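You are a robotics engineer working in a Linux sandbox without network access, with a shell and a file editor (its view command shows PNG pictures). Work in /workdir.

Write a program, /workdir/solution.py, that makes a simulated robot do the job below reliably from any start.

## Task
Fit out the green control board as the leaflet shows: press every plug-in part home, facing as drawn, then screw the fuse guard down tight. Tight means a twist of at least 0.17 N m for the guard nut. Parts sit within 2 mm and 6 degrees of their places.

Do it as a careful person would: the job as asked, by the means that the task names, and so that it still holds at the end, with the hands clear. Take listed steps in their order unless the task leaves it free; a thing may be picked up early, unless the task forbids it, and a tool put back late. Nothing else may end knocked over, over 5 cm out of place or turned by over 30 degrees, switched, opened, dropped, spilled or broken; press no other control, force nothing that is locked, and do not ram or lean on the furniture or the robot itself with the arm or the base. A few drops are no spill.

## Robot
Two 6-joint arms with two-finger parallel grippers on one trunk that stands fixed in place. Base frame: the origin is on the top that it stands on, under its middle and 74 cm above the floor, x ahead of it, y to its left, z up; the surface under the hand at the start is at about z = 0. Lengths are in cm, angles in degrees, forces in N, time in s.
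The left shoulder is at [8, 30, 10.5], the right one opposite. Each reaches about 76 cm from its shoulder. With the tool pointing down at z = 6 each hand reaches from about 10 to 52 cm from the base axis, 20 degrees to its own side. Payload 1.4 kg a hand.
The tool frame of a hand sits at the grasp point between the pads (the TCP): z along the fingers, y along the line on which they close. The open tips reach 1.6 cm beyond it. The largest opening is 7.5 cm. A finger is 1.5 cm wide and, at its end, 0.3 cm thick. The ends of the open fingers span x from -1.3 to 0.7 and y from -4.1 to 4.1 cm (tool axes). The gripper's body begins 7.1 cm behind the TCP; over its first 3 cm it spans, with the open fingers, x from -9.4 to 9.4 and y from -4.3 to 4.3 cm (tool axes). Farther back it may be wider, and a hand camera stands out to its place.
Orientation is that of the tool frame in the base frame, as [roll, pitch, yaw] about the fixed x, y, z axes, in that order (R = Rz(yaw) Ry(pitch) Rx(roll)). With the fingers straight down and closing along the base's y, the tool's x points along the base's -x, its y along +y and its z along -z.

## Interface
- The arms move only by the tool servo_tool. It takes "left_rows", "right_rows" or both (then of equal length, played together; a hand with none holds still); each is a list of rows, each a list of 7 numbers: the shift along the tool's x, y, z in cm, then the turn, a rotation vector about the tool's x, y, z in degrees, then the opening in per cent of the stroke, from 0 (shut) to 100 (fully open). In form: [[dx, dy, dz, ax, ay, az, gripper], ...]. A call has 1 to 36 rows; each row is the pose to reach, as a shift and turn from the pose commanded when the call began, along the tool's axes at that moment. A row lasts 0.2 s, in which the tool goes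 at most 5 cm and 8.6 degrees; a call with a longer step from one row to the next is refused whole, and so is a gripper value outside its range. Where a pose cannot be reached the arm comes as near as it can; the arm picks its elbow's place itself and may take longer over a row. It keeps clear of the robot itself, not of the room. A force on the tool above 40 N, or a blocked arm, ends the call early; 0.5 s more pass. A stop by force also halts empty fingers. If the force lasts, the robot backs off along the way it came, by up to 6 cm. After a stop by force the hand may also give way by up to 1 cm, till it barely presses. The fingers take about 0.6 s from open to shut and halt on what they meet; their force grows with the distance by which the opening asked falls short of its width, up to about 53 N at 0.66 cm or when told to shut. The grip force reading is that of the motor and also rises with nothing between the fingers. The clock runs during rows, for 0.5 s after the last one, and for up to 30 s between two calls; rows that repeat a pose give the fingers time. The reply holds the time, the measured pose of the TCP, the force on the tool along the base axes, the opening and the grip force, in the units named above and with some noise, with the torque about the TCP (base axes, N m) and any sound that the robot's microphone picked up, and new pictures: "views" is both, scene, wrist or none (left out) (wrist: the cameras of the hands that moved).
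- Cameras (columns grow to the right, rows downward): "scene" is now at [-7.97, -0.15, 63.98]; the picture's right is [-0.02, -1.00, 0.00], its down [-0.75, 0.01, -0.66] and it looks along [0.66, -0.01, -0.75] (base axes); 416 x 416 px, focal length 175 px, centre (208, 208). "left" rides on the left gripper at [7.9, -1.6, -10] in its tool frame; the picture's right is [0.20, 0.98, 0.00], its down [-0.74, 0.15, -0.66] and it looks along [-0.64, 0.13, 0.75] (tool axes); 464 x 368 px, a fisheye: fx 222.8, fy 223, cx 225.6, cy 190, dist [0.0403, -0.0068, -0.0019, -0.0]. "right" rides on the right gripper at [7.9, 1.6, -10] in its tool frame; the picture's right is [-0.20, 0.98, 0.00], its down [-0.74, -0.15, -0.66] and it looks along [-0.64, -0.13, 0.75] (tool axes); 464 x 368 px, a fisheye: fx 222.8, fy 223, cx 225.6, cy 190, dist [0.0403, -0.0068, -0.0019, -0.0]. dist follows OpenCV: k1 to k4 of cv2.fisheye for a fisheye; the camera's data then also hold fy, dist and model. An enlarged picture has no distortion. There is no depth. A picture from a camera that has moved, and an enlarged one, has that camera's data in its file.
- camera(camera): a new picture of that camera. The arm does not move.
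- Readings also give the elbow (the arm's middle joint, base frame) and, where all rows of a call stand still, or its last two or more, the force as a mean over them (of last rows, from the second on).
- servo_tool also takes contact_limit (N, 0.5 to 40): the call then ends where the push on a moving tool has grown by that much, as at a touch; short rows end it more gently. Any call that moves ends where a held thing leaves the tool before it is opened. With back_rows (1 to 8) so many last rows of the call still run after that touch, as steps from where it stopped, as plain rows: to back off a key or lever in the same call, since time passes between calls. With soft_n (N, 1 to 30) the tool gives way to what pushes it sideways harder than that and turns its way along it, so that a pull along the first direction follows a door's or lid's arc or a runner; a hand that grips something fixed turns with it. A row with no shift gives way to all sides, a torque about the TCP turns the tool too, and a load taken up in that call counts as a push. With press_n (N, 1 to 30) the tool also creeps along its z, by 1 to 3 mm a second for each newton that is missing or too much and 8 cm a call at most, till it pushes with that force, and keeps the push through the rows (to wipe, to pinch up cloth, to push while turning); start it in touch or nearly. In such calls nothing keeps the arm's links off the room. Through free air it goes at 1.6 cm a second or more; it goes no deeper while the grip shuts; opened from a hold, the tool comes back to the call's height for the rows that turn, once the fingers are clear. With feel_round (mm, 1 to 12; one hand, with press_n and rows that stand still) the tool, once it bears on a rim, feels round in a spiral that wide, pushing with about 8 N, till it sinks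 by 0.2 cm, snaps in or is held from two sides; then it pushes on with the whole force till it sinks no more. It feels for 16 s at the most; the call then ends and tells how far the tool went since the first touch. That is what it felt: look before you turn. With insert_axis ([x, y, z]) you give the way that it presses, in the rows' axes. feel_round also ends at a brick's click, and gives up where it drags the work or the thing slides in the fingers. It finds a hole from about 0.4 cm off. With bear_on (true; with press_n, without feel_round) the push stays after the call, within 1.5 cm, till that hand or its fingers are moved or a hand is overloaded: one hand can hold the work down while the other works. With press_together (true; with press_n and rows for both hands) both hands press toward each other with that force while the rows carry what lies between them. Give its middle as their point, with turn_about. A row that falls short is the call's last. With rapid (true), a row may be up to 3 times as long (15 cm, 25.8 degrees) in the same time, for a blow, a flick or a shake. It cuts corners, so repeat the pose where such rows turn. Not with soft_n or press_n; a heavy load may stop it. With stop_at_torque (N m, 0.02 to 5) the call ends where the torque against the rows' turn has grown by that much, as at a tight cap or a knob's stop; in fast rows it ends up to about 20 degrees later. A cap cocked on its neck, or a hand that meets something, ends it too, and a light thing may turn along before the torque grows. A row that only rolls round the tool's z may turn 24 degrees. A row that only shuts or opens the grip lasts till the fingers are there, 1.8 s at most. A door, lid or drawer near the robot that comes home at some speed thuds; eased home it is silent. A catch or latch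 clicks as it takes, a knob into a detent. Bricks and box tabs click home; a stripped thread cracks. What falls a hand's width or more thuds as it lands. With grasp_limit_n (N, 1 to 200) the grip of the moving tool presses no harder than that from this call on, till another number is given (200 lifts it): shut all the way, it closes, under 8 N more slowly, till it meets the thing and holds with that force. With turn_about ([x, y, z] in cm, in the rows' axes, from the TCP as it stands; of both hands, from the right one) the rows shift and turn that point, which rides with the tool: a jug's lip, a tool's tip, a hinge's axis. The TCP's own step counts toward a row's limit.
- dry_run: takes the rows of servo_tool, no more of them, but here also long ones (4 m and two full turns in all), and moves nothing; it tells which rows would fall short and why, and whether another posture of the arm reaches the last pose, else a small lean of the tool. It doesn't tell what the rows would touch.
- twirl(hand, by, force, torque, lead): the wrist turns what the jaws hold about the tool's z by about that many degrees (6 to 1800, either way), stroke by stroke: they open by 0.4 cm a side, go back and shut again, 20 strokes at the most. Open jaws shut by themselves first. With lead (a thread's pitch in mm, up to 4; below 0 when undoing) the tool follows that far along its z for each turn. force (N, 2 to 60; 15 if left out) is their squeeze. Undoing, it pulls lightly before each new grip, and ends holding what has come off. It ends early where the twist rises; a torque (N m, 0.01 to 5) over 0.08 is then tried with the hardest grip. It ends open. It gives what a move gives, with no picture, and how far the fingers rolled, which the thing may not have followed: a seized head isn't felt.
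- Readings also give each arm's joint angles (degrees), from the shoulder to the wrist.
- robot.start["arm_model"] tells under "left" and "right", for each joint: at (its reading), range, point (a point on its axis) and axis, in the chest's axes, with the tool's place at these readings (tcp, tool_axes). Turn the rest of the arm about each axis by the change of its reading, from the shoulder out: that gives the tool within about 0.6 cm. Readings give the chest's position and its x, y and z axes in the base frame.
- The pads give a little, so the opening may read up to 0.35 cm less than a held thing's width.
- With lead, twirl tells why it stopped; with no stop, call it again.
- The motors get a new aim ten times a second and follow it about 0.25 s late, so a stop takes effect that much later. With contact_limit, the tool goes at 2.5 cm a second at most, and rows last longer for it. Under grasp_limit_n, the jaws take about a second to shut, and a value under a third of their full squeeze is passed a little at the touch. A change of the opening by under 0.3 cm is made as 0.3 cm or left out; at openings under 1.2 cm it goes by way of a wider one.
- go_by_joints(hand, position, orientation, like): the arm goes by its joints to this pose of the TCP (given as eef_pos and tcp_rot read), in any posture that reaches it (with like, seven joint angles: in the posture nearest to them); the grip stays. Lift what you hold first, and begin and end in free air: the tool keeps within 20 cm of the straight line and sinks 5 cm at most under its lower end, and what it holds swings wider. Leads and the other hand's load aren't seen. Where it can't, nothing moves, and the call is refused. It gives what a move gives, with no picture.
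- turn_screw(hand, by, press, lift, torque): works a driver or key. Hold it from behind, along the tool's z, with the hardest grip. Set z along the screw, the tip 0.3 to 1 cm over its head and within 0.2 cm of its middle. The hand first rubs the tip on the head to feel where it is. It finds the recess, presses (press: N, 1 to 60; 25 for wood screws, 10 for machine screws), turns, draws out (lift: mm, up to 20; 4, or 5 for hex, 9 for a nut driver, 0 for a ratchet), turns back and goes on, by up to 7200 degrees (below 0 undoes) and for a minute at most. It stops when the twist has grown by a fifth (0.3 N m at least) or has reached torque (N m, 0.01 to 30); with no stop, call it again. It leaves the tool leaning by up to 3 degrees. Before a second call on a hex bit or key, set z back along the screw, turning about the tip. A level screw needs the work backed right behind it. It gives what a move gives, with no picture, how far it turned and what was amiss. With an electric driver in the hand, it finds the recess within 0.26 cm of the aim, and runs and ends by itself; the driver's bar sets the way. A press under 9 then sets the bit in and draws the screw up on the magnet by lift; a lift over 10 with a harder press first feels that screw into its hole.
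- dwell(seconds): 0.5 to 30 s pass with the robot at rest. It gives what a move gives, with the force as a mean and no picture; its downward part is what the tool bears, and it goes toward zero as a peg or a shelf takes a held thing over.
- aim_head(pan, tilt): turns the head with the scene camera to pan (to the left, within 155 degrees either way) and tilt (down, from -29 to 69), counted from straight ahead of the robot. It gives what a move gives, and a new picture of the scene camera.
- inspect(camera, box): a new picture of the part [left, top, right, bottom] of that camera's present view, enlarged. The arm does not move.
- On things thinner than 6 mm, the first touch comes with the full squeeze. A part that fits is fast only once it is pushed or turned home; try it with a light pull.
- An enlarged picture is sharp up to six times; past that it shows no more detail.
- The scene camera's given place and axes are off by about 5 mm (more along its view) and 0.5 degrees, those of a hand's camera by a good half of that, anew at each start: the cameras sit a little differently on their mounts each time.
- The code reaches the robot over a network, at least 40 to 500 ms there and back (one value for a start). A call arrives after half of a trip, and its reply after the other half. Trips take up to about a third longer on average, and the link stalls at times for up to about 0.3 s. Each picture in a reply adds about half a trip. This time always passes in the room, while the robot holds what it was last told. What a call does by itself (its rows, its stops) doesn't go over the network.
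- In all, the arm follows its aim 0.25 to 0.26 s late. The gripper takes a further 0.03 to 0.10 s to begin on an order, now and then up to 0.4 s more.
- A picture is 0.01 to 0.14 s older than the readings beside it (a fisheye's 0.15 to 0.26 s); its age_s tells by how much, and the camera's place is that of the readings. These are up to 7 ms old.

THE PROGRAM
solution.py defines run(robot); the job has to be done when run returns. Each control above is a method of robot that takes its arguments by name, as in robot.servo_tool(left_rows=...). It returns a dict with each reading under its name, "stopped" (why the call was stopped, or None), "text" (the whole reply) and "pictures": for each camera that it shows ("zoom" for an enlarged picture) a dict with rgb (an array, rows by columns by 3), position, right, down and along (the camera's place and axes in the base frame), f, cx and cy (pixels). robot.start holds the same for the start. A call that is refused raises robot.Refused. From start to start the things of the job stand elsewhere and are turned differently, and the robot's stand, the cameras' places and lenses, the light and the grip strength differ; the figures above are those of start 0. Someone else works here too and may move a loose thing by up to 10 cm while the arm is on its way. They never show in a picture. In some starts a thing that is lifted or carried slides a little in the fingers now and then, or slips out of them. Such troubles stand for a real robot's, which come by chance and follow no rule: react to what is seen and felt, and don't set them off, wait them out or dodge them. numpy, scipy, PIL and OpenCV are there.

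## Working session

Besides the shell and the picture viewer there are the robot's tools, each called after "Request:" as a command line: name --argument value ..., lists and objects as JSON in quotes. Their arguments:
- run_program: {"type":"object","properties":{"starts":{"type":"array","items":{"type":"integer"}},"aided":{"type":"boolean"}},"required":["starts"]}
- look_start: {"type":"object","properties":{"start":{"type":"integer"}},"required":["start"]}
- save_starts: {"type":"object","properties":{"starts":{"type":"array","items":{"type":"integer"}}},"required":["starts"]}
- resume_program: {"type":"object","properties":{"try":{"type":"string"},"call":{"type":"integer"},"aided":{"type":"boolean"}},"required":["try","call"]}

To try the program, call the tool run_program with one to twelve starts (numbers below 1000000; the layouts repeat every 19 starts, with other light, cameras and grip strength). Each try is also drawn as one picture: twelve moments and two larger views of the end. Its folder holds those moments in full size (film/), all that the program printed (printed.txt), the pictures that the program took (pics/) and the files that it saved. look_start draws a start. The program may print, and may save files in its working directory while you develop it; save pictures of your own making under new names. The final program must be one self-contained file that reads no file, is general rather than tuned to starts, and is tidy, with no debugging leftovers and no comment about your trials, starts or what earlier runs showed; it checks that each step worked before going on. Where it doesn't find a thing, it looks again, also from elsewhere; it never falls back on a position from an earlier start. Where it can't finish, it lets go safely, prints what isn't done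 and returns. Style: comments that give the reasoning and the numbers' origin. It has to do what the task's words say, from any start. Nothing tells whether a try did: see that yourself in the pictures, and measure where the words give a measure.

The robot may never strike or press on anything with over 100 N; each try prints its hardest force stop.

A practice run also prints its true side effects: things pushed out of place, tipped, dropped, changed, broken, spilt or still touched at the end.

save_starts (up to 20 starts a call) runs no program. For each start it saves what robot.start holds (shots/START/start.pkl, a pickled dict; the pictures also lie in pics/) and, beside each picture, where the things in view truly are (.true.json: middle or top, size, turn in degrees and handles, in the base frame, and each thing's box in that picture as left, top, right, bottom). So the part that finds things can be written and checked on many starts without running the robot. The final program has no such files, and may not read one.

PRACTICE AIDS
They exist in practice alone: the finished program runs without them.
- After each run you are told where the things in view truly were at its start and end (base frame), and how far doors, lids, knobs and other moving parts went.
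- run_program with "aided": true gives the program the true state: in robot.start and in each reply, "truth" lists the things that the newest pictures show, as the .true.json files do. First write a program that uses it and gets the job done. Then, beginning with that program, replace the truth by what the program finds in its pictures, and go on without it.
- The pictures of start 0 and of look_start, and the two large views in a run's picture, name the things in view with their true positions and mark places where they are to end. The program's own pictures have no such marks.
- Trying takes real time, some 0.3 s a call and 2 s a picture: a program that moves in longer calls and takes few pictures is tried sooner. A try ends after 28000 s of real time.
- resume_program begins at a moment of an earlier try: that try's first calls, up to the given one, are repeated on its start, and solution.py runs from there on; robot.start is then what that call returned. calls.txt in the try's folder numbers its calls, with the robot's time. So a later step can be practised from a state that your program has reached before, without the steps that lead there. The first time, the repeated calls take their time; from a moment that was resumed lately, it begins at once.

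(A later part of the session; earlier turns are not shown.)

```bash
cd /workdir; cp -r src src_v9; cat > F <<'E'
#!/bin/bash
# F run t0 t1 : compact log between two sim times
W=${W:-125} /workdir/L $1 | awk -v a=$2 -v b=$3 '$1>=a && $1<=b' | grep -vE "facings|fingers of| rest |found aim|calibration|fingers sup| rack [0-9]| tray [0-9]|head sup|#[0-9]* survey|${X:-zzzz}" | sed 's/ c[0-9]* / /; s/  */ /g'
E
chmod +x F; X=' go |plan' ./F 027_start130 90 420 | head -120
```

```text
 112 survey guard [ 36.9 -50.5 2.3] radio [ 18.6 -19.3 1.2] relay [22.1 -2.9 1.7] relay [ 44.1 -16.5 1.6] arming p
 141 #28 examine driver sup 0.86 merit 6.76
 141 #29 neighbour relay sup 0.89 merit 7.13
 141 #30 neighbour yellow fuse sup 0.80 merit 8.14
 141 #31 follow driver sup 0.85 merit 6.73
 158 #32 examine processor sup 0.81 merit 9.87
 158 #33 follow processor sup 0.78 merit 9.84
 158 STEP yellow fuse 0
 175 #34 examine yellow fuse sup 0.83 merit 7.55
 175 #35 neighbour driver sup 0.81 merit 6.99
 175 #36 follow yellow fuse sup 0.85 merit 7.37
 175 chain 10.20 right w 2.9 dip 0.7 z [-1. 0. -0.] left w 0.9 dip 1.9 z [0. 0. 1.] right w 2.9 dip 1.3 z [ 0. 0. -1.]
 186 #37 follow yellow fuse sup 0.82 merit 7.88
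 186 sighted [0.13 1.15]
 189 run right 0.0 aside 0.09 short -0.03 ang 0.23
 189 #38 follow yellow fuse sup 0.78 merit 7.72
 189 sighted [0.24 0.2 ]
 193 run right 1.6 aside 0.07 short 0.18 ang 0.19
 195 arrived [-0.02 0.07 -0.05] 0.15 [-0.1 -0.2 0.7]
 196 shut 2.81 2.90
 199 #39 follow yellow fuse sup 0.69 merit 5.58
 199 in hand [ 0. -0.01 0.05] [-0.34 -0.15 -0.1 ]
 199 chain 9.78 right w 2.9 dip 0.7 z [-1. 0. -0.] left w 0.9 dip 1.9 z [ 0. -0.3 1. ] right w 2.9 dip 1.3 z [ 0. 0.
 204 #40 follow yellow fuse sup 0.62 merit 4.42
 204 in hand [-0.02 -0.01 0. ] [0.49 0.26 0.44]
 210 offered [-0.18 -0.06 0.02] 2
 210 #43 follow yellow fuse sup 0.73 merit 3.08
 210 sighted [0.14 2.53]
 215 run left 0.0 aside 0.11 short 0.01 ang 0.15
 215 offered [-0.11 0.03 0.04] 2
 215 #46 follow yellow fuse sup 0.68 merit 2.75
 215 sighted [0.03 0.81]
 220 run left 2.8 aside 0.14 short 0.09 ang 0.08
 220 arrived [ 0.11 0.1 -0.09] 0.08 [ 0.3 -0.8 1.4]
 221 shut 0.79 0.90
 225 far 0.45 0.90 0.39 0.90
 225 again 0.45 0.90 0.41 0.98
 225 #47 follow yellow fuse sup 0.45 merit 0.90
 225 in hand [ 0.02 -0. 0.08] [-0.06 1.02 0.37]
 225 chain 4.63 left w 0.9 dip 1.9 z [-0. -0.2 1. ] right w 0.9 dip 0.7 z [ 0. 0. -1.]
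 236 far 0.46 -0.47 0.45 -0.48
 236 again 0.46 -0.47 0.43 -0.47
 236 #48 follow yellow fuse sup 0.46 merit -0.47
 236 in hand [-0.02 0. 0.04] [-0.17 -0.68 0.07]
 240 offered [-0.08 0.09 0.26] 2
 240 #51 follow yellow fuse sup 0.74 merit 2.30
 240 sighted [0.02 1.3 ]
 245 run right 0.0 aside 0.29 short 0.03 ang 0.53
 248 run right 0.0 aside 0.18 short -0.11 ang 0.30
 248 offered [0.12 0.14 0.2 ] 2
 248 #54 follow yellow fuse sup 0.69 merit 2.18
 248 sighted [0.06 0.76]
 252 run right 1.6 aside 0.21 short -0.01 ang 0.25
 254 arrived [-0.57 -0.23 -0.05] 0.99 [-0.5 0.6 1.5]
 254 TROUBLE the fingers don't get round the yellow fuse
 254 STEP yellow fuse 1
 260 chain 4.63 left w 0.9 dip 1.9 z [-0. -0.3 1. ] right w 0.9 dip 0.7 z [ 0. 0. -1.]
 266 far 0.46 -0.52 0.45 -0.52
 266 again 0.46 -0.52 0.43 -0.52
 266 #55 follow yellow fuse sup 0.46 merit -0.52
 266 in hand [-0.02 0.01 0.07] [-0.04 0.08 -0.09]
 270 offered [-0.13 0.02 0.32] 2
 270 #58 follow yellow fuse sup 0.80 merit 2.34
 270 sighted [0.03 0.39]
 275 run right 0.0 aside 0.17 short -0.01 ang 0.49
 275 offered [0.05 0.3 0.2 ] 2
 275 #61 follow yellow fuse sup 0.73 merit 2.26
 275 sighted [0.01 0.83]
 280 run right 1.6 aside 0.13 short 0.01 ang 0.35
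 280 arrived [ 0.06 -0.11 -0.01] 0.35 [-0.1 -1.5 -1.7]
 282 shut 0.79 0.90
 285 #62 follow yellow fuse sup 0.71 merit 0.79
 285 in hand [ 0.13 0.01 -0.17] [-0.19 -0.51 -0.87]
 285 chain 0.05 right w 0.9 dip 0.7 z [ 0. -0. -1.]
 298 run right 0.0 aside 0.07 short 0.03 ang 0.52
 298 #63 follow yellow fuse sup 0.59 merit 2.31
 298 in hand [-0.02 -0.01 0.06] [-0.36 0.79 0.19]
 298 #64 seat sup 0.83
 298 board off [0.11 0.18 0.02] [0.05 0.15 0.04]
 301 run right 0.0 aside 0.14 short 0.10 ang 0.29
 304 run right 0.0 aside 0.08 short -0.07 ang 0.31
 307 run right 0.8 aside 0.10 short 0.18 ang 0.36
 307 tap [-0.1 0.02 0.7 ] [ 0.16 0.13 -0.3 ] F [ 0.9 -1.7 7.4]
 310 run right 0.8 aside 0.14 short 0.32 ang 0.37
 310 tap [ 0. -0.14 0.84] [-0.17 -0.27 -0.19] F [ 1.7 -0.6 9.9]
 314 run right 0.8 aside 0.07 short 0.17 ang 0.26
 314 tap [-0.07 0.01 0.69] [-0.05 0.23 -0.1 ] F [ 0.4 -0.3 6.7]
 331 KEY the right tool went since the first touch [0.02, -0.02, -0.22]
 331 feel None nts allow a turn about the tool's z of: [100.0, -140.0] | the right tool went since the first touch: [0.0
 332 felt [-0.2 -0.04 0.5 ] [0.26 0.91 0.14] F [0.6 0.4 1.4]
 334 KEY heard snap
 334 press [-0.05 -0. -0.1 ] [0.15 1.16 0.21] F [ 0.2 -1.3 16.8]
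 339 STEP green fuse 0
 348 #65 examine green fuse sup 0.49 merit -0.21
 348 TROUBLE there is no green fuse where one seemed to be
 348 STEP green fuse 1
 357 survey guard [ 36.9 -50.5 2.3] radio [ 18.6 -19.3 1.3] relay [22.1 -2.9 1.7] relay [ 44.1 -16.5 1.6] arming 
 382 survey guard [ 36.9 -50.5 2.3] radio [ 18.6 -19.3 1.3] relay [22.1 -2.9 1.7] relay [ 44.1 -16.5 1.6] arming 
 391 #70 examine green fuse sup 0.70 merit 5.38
 391 #71 rack sup 0.57
 391 #72 neighbour driver sup 0.64 merit 2.04
 391 #73 follow green fuse sup 0.68 merit 5.67
 391 chain 5.84 left w 2.9 dip 1.0 z [1. 0. 0.3] right w 0.9 dip 1.3 z [ 0. -0.3 -1. ]
 402 #74 follow green fuse sup 0.70 merit 3.03
 402 sighted [0.2 0.81]
 405 run left 0.0 aside 0.19 short -0.04 ang 0.38
 405 #75 follow green fuse sup 0.59 merit 4.09
 405 sighted [0.12 3.65]
 409 run left 1.9 aside 0.04 short 0.25 ang 0.03
 411 arrived [-0.03 -0.05 0.05] 0.12 [-0.1 0.8 1. ]
 412 shut 2.81 2.90
 414 #76 lifted rack sup 0.77
 414 rack rose [-0.38 -0.05 0.55] 0.70
```

```bash
cd /workdir; ls; wc -l src/*.py; ls runs | tail -12
```

```text
F
L
__pycache__
dev
mont.py
pics
runs
shots
solution.py
src
src_v5
src_v6
src_v7
src_v8
src_v9
start0
tmp
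   196 src/a_geometry.py
    71 src/b_colours.py
   100 src/c_models.py
   374 src/d_vision.py
    83 src/e_arms.py
   267 src/f_table.py
    98 src/g_room.py
   425 src/h_motion.py
   295 src/i_plan.py
    73 src/j_calibration.py
   452 src/k_cell.py
   438 src/l_job.py
  2872 total
024_start108
024_start109
024_start111
025_start111
026_start103
026_start108
026_start109
026_start111
027_start124
027_start125
027_start127
027_start130
```

```bash
cd /workdir; cat src/l_job.py
```

```text
# ----------------------------------------------------------------------------------------------
# Putting a part in its seat
# ----------------------------------------------------------------------------------------------

class Fitting:
    """A hand with a part, and the seat where that belongs."""

    def __init__(self, cell, arm, seat):
        self.cell, self.arm, self.seat = cell, arm, seat
        self.place, self.top = cell.board.frame @ seat, entry(arm.held.name)
        self.approach = Approach(arm, self.over(self.top), -Z)

    def over(self, height):
        """The tool's pose with the part this high over its seat."""
        return shift(z=height) @ self.place @ self.arm.grasp.frame

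    @property
    def height(self):
        return self.arm.load[2, 3] - self.place[2, 3]

    @property
    def aside(self):
        return norm(self.arm.load[:2, 3] - self.place[:2, 3])

    def look(self, height):
        """Measure the part and its seat in the same pictures. False: the part has moved in the fingers."""
        same, views = self.cell.look_in_hand(self.arm, 2.5)
        self.place = self.cell.see_seat(self.arm, views, self.seat, height)
        return same

    def run(self):
        """Fit the part, and keep hold of it. False: how to hold it needs planning anew."""
        arm, name = self.arm, self.arm.held.name
        finish = {"standoff": self.slide_on, "guard": self.lay_on, "nut": self.thread_on}.get(name, self.press_home)
        self.cell.travel(arm, arm.joints_for(self.over(self.top + 2.8)))
        for _ in range(3):
            self.approach.run(self.over(self.top + 1.2))
            if not self.look(self.top):
                return False
            self.approach.settle(self.over(self.top + 0.5), 0.12)
            if finish():
                arm.relax()
                return True
            arm.relax()
            arm.slide(self.over(self.top + 1.2))
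        raise Trouble(f"the {name} doesn't go in")

    def tap(self):
        """Come down lightly. A touch lands within about a millimetre, which is also about what the holes forgive.

        Gives whether the part went 2 mm in, and whether it came down where it should.
        """
        aside, short = self.approach.run(self.over(self.top - 0.3), 0.8, 3.5)
        trace_off("tap", self.arm, self.place)
        return short < 0.08 and aside < 0.3, aside < 0.07

    def enter(self):
        """If the part doesn't go in where the pictures say, feel round for the hole."""
        for _ in range(3):
            entered, on_aim = self.tap()
            if entered:
                return
            if on_aim:
                break
        self.arm.feel(8)
        trace_off("felt", self.arm, self.place)

    def press_home(self):
        """Plug-in parts take up to 30 N, and snap as they go home."""
        link = self.cell.link
        link.heard = ""
        self.enter()
        for force in (16, 25, 32):
            # Pins that are still on top of the socket are not to be forced.
            if "snap" in link.heard or force > 16 and self.height > self.top - 0.22:
                break
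            self.arm.press(force, self.arm.load[:3, 3])
            trace_off("press", self.arm, self.place)
        return "snap" in link.heard

    def slide_on(self):
        """A standoff slides freely down its stud."""
        arm = self.arm
        self.enter()
        if self.aside > 0.35:
            return False
        arm.slide(shift(z=-self.height - 0.2) @ arm.tool, 0.6)
        trace_off("slid", arm, self.place)
        if self.height > 0.2:
            arm.press(6, arm.load[:3, 3])
            trace_off("press", arm, self.place)
        return self.height < 0.3 and self.aside < 0.45

    def lay_on(self):
        """If only one of the guard's holes has found its stud, swing the guard about that till the other does."""
        arm = self.arm
        any(self.tap()[0] for _ in range(6))
        for swing_by in (2.5, 3.5, 4.5, 0):
            arm.slide(shift(z=-self.height) @ arm.tool, 0.4)
            self.look(0.4)
            holes = carry(arm.load, [(x, 0, 0) for x, _ in STUDS])
            heights = holes[:, 2] - self.place[2, 3]
            trace_off("guard", arm, self.place)
            trace("ends", heights)
            if heights.max() < 0.55 and self.aside < 0.3:
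                return True
            if heights.min() > 0.8 or not swing_by:
                return False
            arm.swivel(holes[heights.argmin()], np.outer(swing_by * wave(24), Z))

    def thread_on(self):
        """A nut sinks only 2 mm on to its stud. A small turn starts the thread, which holds against a light pull."""
        arm = self.arm
        for touch in range(3):
            self.tap()
            if touch == 2:
                arm.feel(8)
                arm.press(5, arm.load[:3, 3])
            arm.swivel(arm.load[:3, 3], np.outer([*eased(8), 1], -20 * Z))
            trace_off("turned", arm, self.place)
            if not arm.lifts():
                return True
        return False


# ----------------------------------------------------------------------------------------------
# The job
# ----------------------------------------------------------------------------------------------

# A degenerate view or pose may upset the arithmetic, which a new try cures as it does other trouble.
SETBACKS = (Trouble, ArithmeticError, LookupError, ValueError, cv2.error)
PATIENCE = 9


class Job(Cell):

    # ------------------------------------------------------------------ taking hold and letting go

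    def take(self, arm, thing, grasp, skew=np.eye(4)):
        """Close a hand on a part that lies, or that the other hand offers, unless it lies otherwise than thought."""
        giver, hold, run_in = self.holder(thing), grasp.frame @ skew, grasp.dip + 0.9
        arm.opening, tool = float(grasp.wide), thing.frame @ hold
        arm.failures.append(tool)
        self.travel(arm, arm.joints_for(tool @ shift(z=-run_in - 2.1)))
        approach = Approach(arm, tool, tool[:3, 2])
        for near in (False, True):
            if not (self.sight_offered(arm, thing, near) if giver else self.sight_lying(arm, thing)):
                thing.sharp = False
                arm.failures.pop()
                return arm.slide(tool @ shift(z=-run_in - 2.1))
            tool = thing.frame @ hold
            if not near:
                approach.settle(tool @ shift(z=-run_in), 0.25)
        aside, short = approach.run(tool, run_in)
        if aside > 0.18:
            arm.slide(tool, 0.5)
        elif short > 0.12:
            arm.lean(short * tool[:3, 2])
        x, y, z = carry(inverse(tool), arm.tool[:3, 3])
        trace("arrived", np.array([x, y, z]), gap(arm.tool, tool)[1], arm.force)
        if np.hypot(x, y) > 0.38 or not -0.35 < z < 0.7:
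            raise Trouble(f"the fingers don't get round the {thing.name}")
        arm.grip(0)
        trace("shut", arm.width, grasp.width)
        if not grasp.width - 0.5 < arm.width < max(grasp.width + 0.3, grasp.wide - 0.7):
            arm.grip(grasp.wide)
            raise Trouble(f"the fingers missed the {thing.name}")
        arm.held, arm.grasp = thing, replace(grasp, frame=grasp.frame @ shift(x, 0, z))
        if giver:
            self.let_go(giver)
        else:
            for other in self.loose():
                other.sharp = False
            self.lift_out(arm)
        self.look_in_hand(arm)
        arm.failures.pop()

    def lift_out(self, arm):
        """Lift a part by 3 cm. If it is jammed between the rack's blocks, rock it till the rack lets go."""
        rack, tool = next(thing for thing in self.things if thing.name == "rack"), arm.tool
        if rack.distance(carry(arm.load, skin(arm.held.shape))) < 0.4:
            arm.slide(shift(z=1.4) @ tool)
            for angle in (7, 11, 15, None):
                jammed = self.comes_along(arm, rack, arm.tool[2, 3] - tool[2, 3])
                if jammed is False or jammed is None and angle != 7:
                    break
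                if not angle:
                    arm.slide(tool)
                    self.let_go(arm)
                    raise Trouble("the rack doesn't let go")
                arm.swivel(carry(arm.load, arm.held.shape.middle), np.kron(np.eye(3), angle * wave(12)[:, None]))
        arm.slide(shift(z=3) @ tool, 1.0)

    def let_go(self, arm):
        """Open a hand no more than needed, and draw it off along its fingers."""
        arm.held.frame, arm.held.sharp, arm.held = arm.load, False, None
        arm.grip(arm.grasp.wide)
        arm.slide(arm.tool @ shift(z=-arm.grasp.dip - 2), 0.9)

    def put_down(self, arm):
        tool = resting_place(arm, self.terrain()) @ arm.grasp.frame
        trace("put down", arm.held.name, tool[:3, 3])
        self.travel(arm, arm.joints_for(shift(z=3) @ tool))
        Approach(arm, tool, -Z).run(tool, 2.0)
        self.let_go(arm)

    def pick_anyhow(self, thing):
        """Try for a part with any grasp at all. False: there is no room for one."""
        for clutter in (True, False):
            way = any_pick(self.arms, thing, self.terrain(thing, clutter=clutter))
            if way:
                arm, grasp, skew = way
                trace("anyhow", thing.name, arm.name, grasp.cost, spin_of(skew), grasp.dip)
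                self.take(arm, thing, grasp, skew)
                return True
        return False

    def set_aside(self, thing):
        """Move a part that is in the way to a free place. False: it can't be picked up."""
        for _ in range(3):
            if not thing.sharp:
                self.examine(thing)
            if not self.pick_anyhow(thing):
                break
            if self.holder(thing):
                self.put_down(self.holder(thing))
                return True
        return False

    def crowding(self, thing, frame, within):
        """The other loose parts that lie near a part when it has this pose, the nearest first."""
        distances = {t: t.distance(carry(frame, skin(thing.shape))) for t in self.loose() if t is not thing}
        return sorted((t for t in distances if distances[t] < within), key=distances.get)

    def plan(self, thing, seats):
        """How to get a part from where it is into one of some poses.

        Gives the arm and grasp for each hold, the giver's joints at the first hand-over, and the pose's index.
        """
        holder, holds = self.holder(thing), grasps(thing.name)
        if holder:
            holds = Grasp.joined([holds, replace(holder.grasp, cost=0.0)[None]])
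        for clutter in (True, False):
            terrain = self.terrain(thing, clutter=clutter)
            starts = {arm: np.full(len(holds.cost), np.inf) if holder else pick_costs(arm, thing, holds, terrain)
                      for arm in self.arms}
            if holder:
                starts[holder][-1] = 0
            ends = {arm: seat_costs(arm, thing.name, seats, holds, terrain) for arm in self.arms}
            trace("plan", thing.name, *[f"{h.name} {starts[h].min():.1f} {ends[h][0].min():.1f}" for h in ends])
            for cost, chain in chains(holds, starts, {arm: ends[arm][0] for arm in ends})[:40]:
                meetings = [meeting(giver, holds[a], holds[b], terrain) for (giver, a), (_, b) in zip(chain, chain[1:])]
                if all(joints is not None for joints in meetings):
                    trace("chain", cost, *[f"{h.name} w {holds.width[i]:.1f} dip {holds.dip[i]:.1f} z {holds.frame[i, :3, 2].round(1)}" for h, i in chain])
                    arm, last = chain[-1]
                    return [(a, holds[i]) for a, i in chain], next(iter(meetings), None), ends[arm][1][last]
        return [], None, None

    def bring(self, thing, seats):
        """Get a part into a hand, with a grasp that will do for one of its seats. Gives that arm and the seat."""
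        for _ in range(10):
            holder = self.holder(thing)
            if not holder and not thing.sharp:
                self.examine(thing)
            chain, joints, index = self.plan(thing, self.board.frame @ seats)
            if holder and len(chain) == 1:
                return holder, seats[index]
            if holder and chain:
                self.travel(holder, joints)
                if self.look_in_hand(holder)[0]:
                    self.take(holder.other, thing, chain[1][1])
            elif holder:
                self.put_down(holder)
            elif chain:
                self.take(chain[0][0], thing, chain[0][1])
            elif not self.pick_anyhow(thing) and not any(map(self.set_aside, self.crowding(thing, thing.frame, 4))):
                raise Trouble(f"there is no room to pick up the {thing.name}")
        raise Trouble(f"the {thing.name} doesn't come to lie well in a hand")

    # ------------------------------------------------------------------ the leaflet's steps

    def near_seat(self, name, seat):
        """The parts of a name that are not fitted elsewhere, the nearest to a seat first."""
        distances = {t: norm(t.middle - carry(self.board.frame @ seat, t.shape.middle)) for t in self.things if t.name == name}
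        return sorted((t for t in distances if t.loose or distances[t] < 1), key=lambda t: (t.loose, distances[t]))

    def check_fitted(self, arm, thing, seat):
        """See that a part is down in its seat, now that the hand is off it. A nut starts 6 mm up its thread."""
        height = self.see_fitted(arm, thing, seat)[1]
        thing.loose = height > {"standoff": 0.45, "guard": 0.4, "nut": 0.95}.get(thing.name, 0.2)

    def fit(self, thing, seat):
        if not self.holder(thing):
            # A part that lies close to a seat is in the fingers' way, and would be boxed in once that is filled.
            for other in self.crowding(thing, self.board.frame @ seat, 2.2):
                if other in self.things:
                    self.set_aside(other)
        seats = seat @ thing.shape.alike
        arm, chosen = self.bring(thing, seats[::2] if len(seats) > 2 else seats)
        if Fitting(self, arm, chosen).run():
            # The snap has told that a plug-in part is home.
            thing.loose = thing.name in ("standoff", "guard", "nut")
            try:
                self.let_go(arm)
            finally:
                thing.frame = self.board.frame @ seat
            if thing.loose:
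                self.check_fitted(arm, thing, seat)
            if thing.loose:
                raise Trouble(f"the {thing.name} hasn't stayed in its seat")

    def screw_down(self, nut, seat):
        """Run a nut down its stud and make it tight, with the hand that can turn farther there."""
        terrain, place = self.terrain(nut), (self.board.frame @ seat)[:3, 3]
        winder = max((Winder(arm, place, 0.6, terrain) for arm in self.arms), key=lambda w: w.span)
        arm = winder.arm
        trace("winder", arm.name, winder.span)
        if winder.span < 40:
            raise Trouble("neither hand can turn the nut")
        arm.opening = winder.OPEN
        self.travel(arm, arm.joints_for(winder.tools(winder.first, 3.5)))
        winder.approach.run(winder.tools(winder.first, 1.5))
        place, height = self.see_fitted(arm, nut, seat)
        if height > 1.1:
            nut.loose = True
            raise Trouble("the nut isn't on its stud")
        winder.place, winder.height = place[:3, 3], np.clip(height, 0, 0.65)
        # Six turns take it down; ten leave room for slipping.
        tight = any((not winder.stroke() or winder.height == 0) and winder.tighten()
                    for _ in range(int(3600 / winder.span) + 1))
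        arm.grip(winder.OPEN)
        arm.slide(shift(z=2.5) @ arm.tool)
        if not tight or self.see_fitted(arm, nut, seat)[1] > 0.35:
            raise Trouble("the nut isn't down tight")

    def draw_out(self, arm, terrain):
        """Stop pushing, and draw a hand out of where it is: straight up with a part, else along its fingers."""
        if arm.held:
            rise = min(1.5 - terrain.over(arm.bulk().points, 0.5).min(), 7)
            if rise > 0:
                arm.relax()
                if not arm.lifts():
                    self.let_go(arm)
                elif rise > 1.3:
                    arm.slide(shift(z=rise - 1.3) @ arm.tool)
        elif arm.opening < arm.width - 0.4 or arm.bulk().room(terrain, arm.other.bulk()) < 1.2:
            arm.relax()
            arm.grip(max(arm.opening, arm.width + 0.9 * (arm.opening < arm.width - 0.4)))
            arm.slide(arm.tool @ shift(z=-3.5))

    def back_off(self):
        """See what the hands still hold, and get them into free air, if need be by the way that they came."""
        for arm in sorted(self.arms, key=lambda arm: bool(arm.held)):
            if arm.held and arm.width < arm.grasp.width - 0.55:
                self.lose(arm)
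            try:
                self.draw_out(arm, self.terrain())
            except Trouble:
                arm.glide(arm.haven)

    def recover(self, name, seat, troubles):
        """Make a new start on a step. A hold gets one more chance; then the part is set down and found anew."""
        self.back_off()
        for arm in self.arms:
            if arm.held and (arm.held.name != name or troubles % 2 == 0 and name != "guard"):
                self.put_down(arm)
        if any(arm.held for arm in self.arms):
            return
        # The part may have got into its seat after all.
        place = carry(self.board.frame @ seat, PARTS[name].middle)
        for thing in self.near_seat(name, seat)[:1]:
            if thing.loose and norm(thing.middle - place) < 1.5:
                self.check_fitted(self.look_round(place, 3, (19, 28), 40, 1)[0], thing, seat)
        self.search()

    def step(self, name, seat, troubles):
        """Work on a step. True: it is done."""
        things = self.near_seat(name, seat)
        if not things:
            raise Trouble(f"no {name} is in sight")
        # If one of several parts that are alike gives trouble, another may not.
        thing = next((t for t in things if not t.loose or self.holder(t)), things[troubles // 3 % len(things)])
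        if thing.loose:
            self.fit(thing, seat)
        if name == "nut" and not thing.loose:
            self.screw_down(thing, seat)
        return not thing.loose

    def achieve(self, name, seat):
        troubles, shaken = 0, False
        for _ in range(2 * PATIENCE):
            trace("STEP", name, troubles)
            try:
                if shaken:
                    self.recover(name, seat, troubles)
                shaken = False
                if self.step(name, seat, troubles):
                    return True
            except SETBACKS as trouble:
                print(f"Trouble with the {name}: {trouble}")
                trace_trouble(trouble)
                troubles, shaken = troubles + 1, True
                if troubles == PATIENCE:
                    break
        return False

    def leave(self):
        """Let go safely and take the hands away."""
        self.back_off()
        for arm in self.arms:
            if arm.held:
                self.put_down(arm)
        self.park()

    def run(self):
        steps = list(STEPS)
        if retried(self.begin) and retried(self.search):
            while steps and self.achieve(*steps[0]):
                del steps[0]
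        retried(self.leave)
        print("Not done: " + ", ".join(name for name, _ in steps) if steps else "All parts are fitted, and the nuts are tight.")


def retried(action):
    for _ in range(3):
        try:
            action()
            return True
        except SETBACKS as trouble:
            print(f"Trouble: {trouble}")
            trace_trouble(trouble)
    return False


def run(robot):
    Job(robot).run()
```

```bash
cd /workdir; cat src/i_plan.py src/g_room.py
```

```text
# ----------------------------------------------------------------------------------------------
# Planning how to hold a part. Costs are in points; a hand-over counts as much as a poor grasp.
# ----------------------------------------------------------------------------------------------

HAND_OVER = 4.0
# The line from a hand's camera to its fingertips, in the tool's frame.
SIGHT = unit([-7.9, 0, 11.6])


@dataclass
class Grasp:
    """One way to hold a part or, with arrays, many."""
    frame: np.ndarray  # the tool's pose in the part's frame
    centre: np.ndarray  # the middle of what the pads touch, in the part's frame
    width: np.ndarray
    wide: np.ndarray  # the opening to come and go with
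    dip: np.ndarray  # how far the tips reach past the nearest point of the part
    cost: np.ndarray

    def __getitem__(self, index):
        return Grasp(*(np.asarray(field)[index] for field in vars(self).values()))

    @staticmethod
    def joined(batches):
        return Grasp(*(np.concatenate(fields) for fields in zip(*(vars(batch).values() for batch in batches))))


def faces(shape, axis):
    """The shape as two pads see it that close along an axis, in cells of a millimetre.

    Gives the cells' places, how far out the shape reaches in each toward either pad, and the same for
    only those faces that may be squeezed: the flats of its body, and not pins, loop or antenna.
    """
    points = skin(shape, 0.09)
    out = np.outer([1, -1], points @ axis)
    firm = np.zeros(out.shape, bool)
    for solid in shape.solids:
        if np.ptp(solid.corners, axis=0).prod() > 0.8:
            inside = (points @ solid.planes[:, :3].T + solid.planes[:, 3]).max(1) < 0.02
            firm |= inside & (out > np.outer([1, -1], solid.corners @ axis).max(1, keepdims=True) - 0.03)
    plane = swing(Z, axis)[:, :2]
    cells, index = np.unique(np.round(points @ plane / 0.1), axis=0, return_inverse=True)
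    reach, flats = np.full((2, 2, len(cells)), -9.0)
    for side in (0, 1):
        np.maximum.at(reach[side], index, out[side])
        np.maximum.at(flats[side], index[firm[side]], out[side, firm[side]])
    return 0.1 * cells @ plane.T, reach, flats


@lru_cache(None)
def grasps(name):
    """All sound ways to hold a part, in steps of 15 degrees and 3 mm."""
    shape, batches = PARTS[name], []
    axes = {"guard": [Y], "nut": [Z] + [r @ X for r in TURNS[1:12:2]]}
    for axis in axes.get("nut" if name == "standoff" else name, [X, Y, Z]):
        cells, reach, flats = faces(shape, axis)
        for flip, tilt in ((flip, tilt) for flip in (1, -1) for tilt in range(0, 360, 15)):
            along = spin(tilt * axis) @ (X if abs(axis[2]) > 0.5 else -Z)
            if name == "guard" and abs(along[2]) < 0.8:
                continue
            rotation = np.column_stack([np.cross(flip * axis, along), flip * axis, along])
            x, z = cells @ rotation[:, 0], cells @ along
            count, step = min(int(np.ptp(x) / 0.6) + 1, 8), max(np.ptp(x) / 20, 0.3)
            aside, dip = (a.ravel() for a in np.meshgrid(np.arange(-count, count + 1) * step, np.arange(0.7, 2.7, 0.3)))
            tx = shape.middle @ rotation[:, 0] + aside
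            # The guard is so long that only what lies near the fingers counts as its nearest point.
            tz = np.where(np.abs(x - tx[:, None]) < (0.6 if name == "guard" else 9), z, 99).min(1) + dip - TIP
            depth = on_pad(x - tx[:, None], z - tz[:, None])
            # Whatever comes within a millimetre of the pads may end up between them.
            outmost = np.where(depth[:, None] > -0.1, reach, -9).max(2)
            touch = (depth > 0) & (flats >= outmost[..., None] - 0.04).all(1)
            weights = touch / np.maximum(touch.sum(1, keepdims=True), 1)
            cx, cz = weights @ x, weights @ z
            # The patch should lie well inside the pad, and be wide enough that the part can't swivel.
            hold = on_pad(cx - tx, cz - tz)
            spread = np.sqrt(np.maximum(weights @ (x * x + z * z) - cx ** 2 - cz ** 2, 0))
            middle = flip * (outmost[:, 0] - outmost[:, 1]) / 2
            centre = np.c_[cx, middle, cz] @ rotation.T
            cost = (10 * np.maximum(0.42 - hold, 0) + 4 * np.maximum(0.45 - spread, 0)
                    + 0.4 * norm(np.cross(centre - shape.middle, axis)) + 2 * (outmost.sum(1) < 0.6)
                    + 2 * np.maximum(dip - 1.6, 0))  # deep between the fingers, a part lies in their shadow
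            batch = Grasp(pose(rotation, np.c_[tx, middle, tz] @ rotation.T), centre, outmost.sum(1),
                          np.maximum(outmost.sum(1) + 0.9, 1.7), dip, cost)
            batches.append(batch[(touch.sum(1) > 8) & (hold > 0.17) & (spread > 0.2)])
    return Grasp.joined(batches)


def likeliest(costs, count, noise=2.0):
    """The indices of some of the cheapest, shuffled a little so that they aren't all alike."""
    order = np.argsort(costs + CHANCE.uniform(0, noise, len(costs)))[:count]
    return order[np.isfinite(costs[order])]


def grasp_costs(arm, frames, holds, terrain, costs, lift):
    """What it costs to have these grasps on a part at the best of some poses, and which pose that is.

    The hand has to be able to back off along its fingers, and to rise by lift. Tips that brush
    what is under them do no harm, so 1.5 mm less room will do there than beside them.
    """
    tools = (frames[:, None] @ holds.frame).reshape(-1, 4, 4)
    costs = np.where(tools[:, 2, 2] < -0.55, costs.ravel(), np.inf)
    tried = np.flatnonzero(np.isfinite(costs))
    tools, held = tools[tried], holds[tried % len(holds.cost)]
    backed = tools @ pose(None, np.outer(-held.dip - 3, Z))
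    joints = arm.joints_for(np.array([tools, backed, shift(z=lift) @ tools]))
    free = arm.leeway(joints).min(0)
    clear = terrain.over(carry(tools, hand_points(ENDS, held.wide)), 0.1).min(-1) > 0
    guess = np.where(clear & (free > 3), costs[tried] + 0.15 * np.maximum(14 - free, 0), np.inf)
    for failure in arm.failures if len(tools) else []:
        far, turned = gap(tools, failure)
        guess += 4 * np.maximum(1 - np.maximum(far / 3, turned / 50), 0)
    best = likeliest(guess, 2000)
    tools, held = tools[best], held[best]
    tips = np.min([terrain.room(carry(tools, hand_points(TIPS, opening)), (0.1, 0.2, 0.3, 0.5), 0.15)
                   for opening in (held.width, held.wide)], 0)
    rest = terrain.room(carry(tools, hand_points(REST, held.wide)), (0.5, 1.2))
    best, tips, rest = (a[(tips > 0.09) & (rest > 0.4)] for a in (best, tips, rest))
    own = Bulk(arm.base, joints[:2, best], 3.0).own_room(terrain).min(0)
    costs = np.full(len(costs), np.inf)
    costs[tried[best]] = np.where(own > 0.45, guess[best] + 16 * (0.5 - tips) ** 2 + 1.2 - rest + 2.5 - own, np.inf)
    costs = costs.reshape(len(frames), -1)
    return costs.min(0), costs.argmin(0)


def slant(frames, holds):
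    """How many degrees the tool leans from straight down."""
    return np.degrees(np.arccos(np.clip(-(frames[:, None] @ holds.frame)[..., 2, 2], -1, 1)))


def pick_costs(arm, thing, holds, terrain):
    frames = thing.frame[None]
    return grasp_costs(arm, frames, holds, terrain, holds.cost + (slant(frames, holds) / 45) ** 2, 3)[0]


def any_pick(arms, thing, terrain):
    """The best way to pick a part up at all, as arm, grasp and skew; None if there is none.

    For want of room or reach the hand may come less deep, and askew: the pads square the part up as they close.
    """
    sound, pad, found = grasps(thing.name), np.array([-0.3, 0, 1.1]), []
    overlap = 2 * (TIP - ((sound.centre - sound.frame[:, :3, 3]) * sound.frame[:, :3, 2]).sum(1))
    skews = sorted((abs(lean) / 6 + abs(roll) / 12 + 6 * back, lean, roll, back)
                   for lean in (0, 8, -8, 17, -17) for roll in (0, 20, -20) for back in (0, 0.3))
    for cost, lean, roll, back in skews:
        if cost + 2 > min([option[0] for option in found], default=99):
            break
        left = overlap - back - sound.width / 2 * np.sin(np.radians(abs(lean)))
        holds = replace(sound, frame=sound.frame @ shift(z=-back), wide=sound.wide + np.hypot(lean, roll) / 35,
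                        dip=sound.dip - back, cost=sound.cost + cost + 4 * np.maximum(0.6 - left, 0))[left > 0.25]
        skew = turned_about(np.eye(4), spin([lean, 0, roll]), pad)
        for arm in arms:
            costs = pick_costs(arm, thing, replace(holds, frame=holds.frame @ skew), terrain)
            found += [(costs[i], arm, holds[i], skew) for i in likeliest(costs, 1, 0.5)]
    return min(found, key=lambda option: option[0])[1:] if found else None


@lru_cache(None)
def resting_poses(shape):
    """The poses in which a shape lies on the table, over the origin, and rights itself from a tilt of 8 degrees."""
    corners, poses = shape.corners - shape.middle, []
    around = np.array([spin(a * Z) @ X for a in range(0, 360, 3)])
    for down in unit(np.unique(ConvexHull(corners).equations[:, :3].round(3), axis=0)):
        lying = corners @ swing(down, -Z).T
        height = -lying[:, 2].min()
        if (lying[lying[:, 2] < 0.02 - height] @ around.T).max(0).min() > 0.14 * height:
            poses.append(pose(swing(down, -Z), height * Z) @ shift(*-shape.middle))
    return np.array(poses)


def resting_place(arm, terrain):
    """A pose in which a hand can set its part down: with room round it, in both arms' reach, and best upright."""
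    shape, count = arm.held.shape, 4000
    # If the hand can't lay it on a face, it goes down as it hangs under an upright tool, and topples a little.
    hanging = turn(180 * Y) @ inverse(arm.grasp.frame)
    rests = np.array([shift(z=-carry(hanging, shape.corners)[:, 2].min()) @ hanging, *resting_poses(shape)])
    odds = np.where(np.abs(rests[:, 2, 2]) > 0.99, 1, 3 / len(rests))
    odds[0] = 1
    kinds = CHANCE.choice(len(rests), count, p=odds / odds.sum())
    spots = CHANCE.uniform((12, -45, 0), (50, 45, 0), (count, 3))
    turns = Rotation.from_euler("z", CHANCE.uniform(0, 360, (count, 1)), degrees=True).as_matrix()
    frames = pose(turns, spots) @ rests[kinds]
    footprints = carry(frames, skin(shape, 1.5)) * [1, 1, 0]
    room = sum(terrain.over(footprints, margin).min(1) >= 0 for margin in (1.2, 2.5, 4))
    # Where the fingertips stand out under the part, it has to fall the last bit.
    fall = np.maximum(-carry(frames @ arm.grasp.frame, hand_points(ENDS, arm.grasp.wide))[..., 2].min(1), 0)
    frames[:, 2, 3] += fall + 0.25
    far = np.max([norm(spots[:, :2] - base[:2, 3]) for base in BASES.values()], 0)
    costs = (1.5 * (3 - room) + np.maximum(far - 42, 0) / 4 + np.maximum(18 - spots[:, 0], 0) / 3 + 4 * fall
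             + 2 * (frames[:, 2, 2] < 0.9) + 3 * (kinds == 0))
    costs = np.where(room > 0, costs, np.inf)[:, None] + (slant(frames, arm.grasp[None]) / 45) ** 2
    cost, index = grasp_costs(arm, frames, arm.grasp[None], terrain, costs, 3)
    if not np.isfinite(cost[0]):
        raise Trouble(f"there is no free place for the {arm.held.name}")
    return frames[index[0]]


def seat_costs(arm, name, seats, holds, terrain):
    """A push should go along the fingers and through the part's middle."""
    lean = slant(seats, holds)
    costs = holds.cost + (lean / 24) ** 2 + 1.5 * norm(holds.centre[:, :2])
    return grasp_costs(arm, seats, holds, terrain, np.where(lean < 40, costs, np.inf), entry(name) + 2)


def entry(name):
    """How high over its seat a part is when it first meets its socket or stud."""
    return {"standoff": STUD_TOP - PCB_TOP, "guard": STUD_TOP - PCB_TOP - 3.4,
            "nut": STUD_TOP - PCB_TOP - 3.8}.get(name, -PINS[0])


def pair_costs(first, second):
    """For each of some grasps and each of some others: the cost of having both hands on the part at once."""
    apart = norm(first.centre[:, None] - second.centre)
    i, j = np.nonzero((first.frame[:, :3, 2] @ second.frame[:, :3, 2].T < 0.3) | (apart > 8))
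    for points in (ENDS, np.vstack([TIPS, REST])):
        room = np.min([hand_clearance(carry(inverse(a.frame) @ b.frame, hand_points(points, b.width)),
                                      a.width[:, None], a.wide[:, None]).min(-1, initial=9)
                       for a, b in ((first[i], second[j]), (second[j], first[i]))], 0)
        i, j, room = (a[room > 0.17] for a in (i, j, room))
    costs = np.full((len(first.cost), len(second.cost)), np.inf)
    # The hands' cameras place each other best when their lines of sight to the part cross squarely.
    parallel = np.abs(((first.frame[i, :3, :3] @ SIGHT) * (second.frame[j, :3, :3] @ SIGHT)).sum(-1))
    costs[i, j] = HAND_OVER + 14 * np.maximum(0.55 - room, 0) ** 2 + 7 * np.maximum(parallel - 0.7, 0)
    return costs


def chains(holds, starts, ends):
    """Ways from a first grasp to a last, as lists of (arm, index), the cheapest first.

    starts and ends give each arm's cost for each grasp. A tool can lean only some 35 degrees near
    the table, so a part that lies the wrong way up goes from hand to hand, once or twice.
    """
    found = []
    for arm in starts:
        costs = starts[arm] + ends[arm]
        found += [(costs[i], [(arm, i)]) for i in likeliest(costs, 12, 0.2)]
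    for twice in (False, True):
        if min([cost for cost, _ in found], default=99) < (1 + twice) * HAND_OVER + 3:
            break
        for arm in starts:
            first = likeliest(starts[arm], 30 if twice else 80)
            middle = likeliest(holds.cost, 200, 8.0) if twice else likeliest(ends[arm.other], 4000 // max(len(first), 8))
            last = likeliest(ends[arm], 40) if twice else middle
            if not len(first) or not len(last):
                continue
            costs = starts[arm][first, None] + pair_costs(holds[first], holds[middle])
            if twice:
                onward = pair_costs(holds[middle], holds[last]) + ends[arm][last]
                costs += holds.cost[middle] + onward.min(1)
            else:
                costs += ends[arm.other][middle]
            for i, j in zip(*np.unravel_index(likeliest(costs.ravel(), 25, 0.8), costs.shape)):
                chain = [(arm, first[i]), (arm.other, middle[j])]
                found.append((costs[i, j], chain + [(arm, last[onward[j].argmin()])] if twice else chain))
    return sorted(found, key=lambda pair: pair[0])


ROTATIONS = Rotation.random(30000, CHANCE).as_matrix()


@lru_cache(None)
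def offering_poses(arm):
    """Poses of the tool between the arms, low enough that a part which slips doesn't fall far."""
    tools = pose(ROTATIONS, CHANCE.uniform((15, -15, 10), (42, 15, 24), (len(ROTATIONS), 3)))
    return tools[np.minimum(*[arm.leeway(arm.joints_for(tools @ shift(z=z))) for z in (0, -5)]) > 8]


def meeting(arm, offered, taken, terrain):
    """The joint angles at which a hand can offer a part to the other one; None if there are none."""
    tools = offering_poses(arm)
    theirs = tools @ inverse(offered.frame) @ taken.frame
    joints = [arm.joints_for(tools), arm.other.joints_for(theirs),
              arm.other.joints_for(theirs @ shift(z=-taken.dip - 3))]
    free = np.min([a.leeway(j) for a, j in zip((arm, arm.other, arm.other), joints)], 0)
    costs = np.where(free > 7, 0.1 * np.maximum(22 - free, 0) + 0.08 * tools[:, 2, 3], np.inf)
    for i in likeliest(costs, 25, 0.3):
        giver, taker = Bulk(arm.base, joints[0][i], offered.wide), Bulk(arm.other.base, np.array(joints)[1:, i], taken.wide)
        high = min(giver.points[..., 2].min(), taker.points[..., 2].min()) > CEILING
        if high and giver.room(terrain) > 2 and (taker.room(terrain, giver, hands=False) > 2).all():
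            return joints[0][i]
    return None


def lookouts(arm, point, distances, lean):
    """Joint angles at which the hand's camera sees a point from between two distances, from up to lean off upright.

    Also gives the lines of sight. The point shows in the picture's upper half, clear of the fingers.
    """
    rays = ROTATIONS @ unit([0, -0.38, 1])
    steep = -rays[:, 2] > np.cos(np.radians(lean))
    sights = rays[steep] * CHANCE.uniform(*distances, (steep.sum(), 1))
    joints = arm.joints_for(pose(ROTATIONS[steep], point - sights) @ inverse(arm.mount))
    free = arm.leeway(joints) > 6
    return joints[free], sights[free]


# ----------------------------------------------------------------------------------------------
# The room that the hands and arms take
# ----------------------------------------------------------------------------------------------

# Palm, motor, camera stalk and camera, as boxes in the tool's frame that serve for either hand.
BODY = np.array([((-9.6, -4.4, -9.2), (0.9, 4.4, -6.0)), ((-8, -3.6, -20), (-0.8, 3.6, -9)),
                 ((-1, -2.6, -12.8), (9, 2.6, -11.3)), ((6.5, -3.7, -12.7), (10.7, 3.7, -8.2))])
# Balls round the arm: the link that carries each, its place on that link and its radius.
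BALLS = [*[(1, (0, 0, z), 4.6) for z in (2, 6, 10, 14, 18, 22)], (2, (0, 0, 0), 6.5),
         *[(2, (0.17 * z - 4.3, 0, z), 5.5) for z in (2, 7, 12, 17)], (2, (0, 0, 21), 4.5),
         (3, (0, 0, 0), 4.5), *[(4, (x, 0, 0), 4.0) for x in (-4.5, 0, 4.5)]]
RADII = np.array([radius for _, _, radius in BALLS])
UPPER, LOWER = slice(0, 10), slice(7, None)
# The robot won't bring a hand into about these balls round its pole and its arms' columns, as dry runs show.
TRUNK = np.array([*[(0, 0, z, 4.2) for z in range(3, 31, 3)], *[(6, y, z, 7.0) for y in (-30, 30) for z in (11, 16)]])
UNDERSIDE = unit([-Z, *(r @ X - down * Z for r in TURNS[1::3] for down in (0, 1))])


def fin(z):
    """A finger's back edge, inner face and outer face at these z."""
    return [np.interp(-z, -FIN[:, 0], FIN[:, i]) for i in (1, 2, 3)]


def on_pad(x, z):
    """How far inside the outline of a finger's pad a place is."""
    return np.minimum(np.minimum(FIN_FRONT - x, 0.78 * (x - fin(z)[0])), TIP - z)


def hand_clearance(points, shut, wide):
    """How far points in a tool's frame are from that hand, while its fingers go between two openings."""
    x, y, z = np.moveaxis(points, -1, 0)
    across = np.maximum(shut / 2 - np.abs(y), np.abs(y) - wide / 2 - fin(z)[2])
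    room = np.maximum(np.maximum(-on_pad(x, z), FIN[-1, 0] - z), across)
    for low, high in BODY:
        sides = [np.maximum(a - v, v - b) for v, a, b in zip((x, y, z), low, high)]
        room = np.minimum(room, np.maximum(np.maximum(sides[0], sides[1]), sides[2]))
    return room


def fin_points(heights, spacing):
    """Points on the outer faces and the edges of the shut fingers, each with the side that it is on."""
    points = []
    for z in heights:
        back, inner, outer = fin(z)
        row = np.linspace(back, FIN_FRONT, int((FIN_FRONT - back) / spacing) + 2)
        points += [(x, outer, z) for x in row] + [(x, inner, z) for x in (row if z == TIP else row[[0, -1]])]
    return np.array([(x, side * y, z, side) for side in (-1, 1) for x, y, z in points])


def body_points(spacing):
    points = Shape([box("finger", (b - a)[:2], (a[2], b[2]), (a + b)[:2] / 2) for a, b in BODY]).skin(spacing)
    return np.c_[points, np.zeros(len(points))]


ENDS = fin_points([TIP, 0.4, -1.2], 9)
TIPS = fin_points(np.linspace(TIP, -2.2, 10), 0.5)
REST = np.vstack([fin_points([-3, -3.9, -4.7, -5.4], 1.1), body_points(2.6)])
WHOLE = np.vstack([fin_points([TIP, 0.4, -0.8, -2], 1.1), REST])


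def hand_points(points, opening):
    """Those points with the fingers this far open; for many openings, a set for each."""
    return points[:, :3] + np.multiply.outer(np.multiply.outer(np.asarray(opening) / 2, points[:, 3]), Y)


class Bulk:
    """An arm in one posture or many, with what its hand holds (points in the tool's frame)."""

    def __init__(self, base, joints, opening, load=np.zeros((0, 3))):
        frames = links(base, joints)
        self.tool, self.opening = frames[-1], opening
        self.balls = np.concatenate([carry(frames[link], [place]) for link, place, _ in BALLS], -2)
        self.points = carry(self.tool, np.vstack([hand_points(WHOLE, opening), load]))

    def from_balls(self, balls, radii):
        squares = ((self.points ** 2).sum(-1)[..., None] + (balls ** 2).sum(-1)[..., None, :]
                   - 2 * self.points @ np.swapaxes(balls, -1, -2))
        return (np.sqrt(np.maximum(squares.min(-2), 0)) - radii).min(-1)

    def own_room(self, terrain):
        """The room between the hand and the robot, and between the forearm and what is on the table."""
        forearm = self.balls[..., LOWER, None, :] + RADII[LOWER, None, None] * UNDERSIDE
        return np.min([self.from_balls(self.balls[..., UPPER, :], RADII[UPPER]), self.from_balls(TRUNK[:, :3], TRUNK[:, 3]),
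                       (norm(self.balls[..., LOWER, :2]) - RADII[LOWER]).min(-1),
                       terrain.room(forearm, (0.5, 1.2, 2.5)).min(-1)], 0)

    def room(self, terrain, other=None, hands=True):
        """All the room that it has, up to 2.5 cm."""
        rooms = [terrain.room(self.points, (0.5, 1.2, 2.5)), self.own_room(terrain)]
        if other is not None:
            apart = norm(self.balls[..., None, :] - other.balls[..., None, :, :]) - RADII[:, None] - RADII
            rooms += [apart.min((-1, -2)), self.from_balls(other.balls, RADII), other.from_balls(self.balls, RADII)]
        if other is not None and hands:
            rooms += [hand_clearance(carry(inverse(a.tool), b.points), a.opening, a.opening).min(-1)
                      for a, b in ((self, other), (other, self))]
        return np.min(rooms, 0)
```

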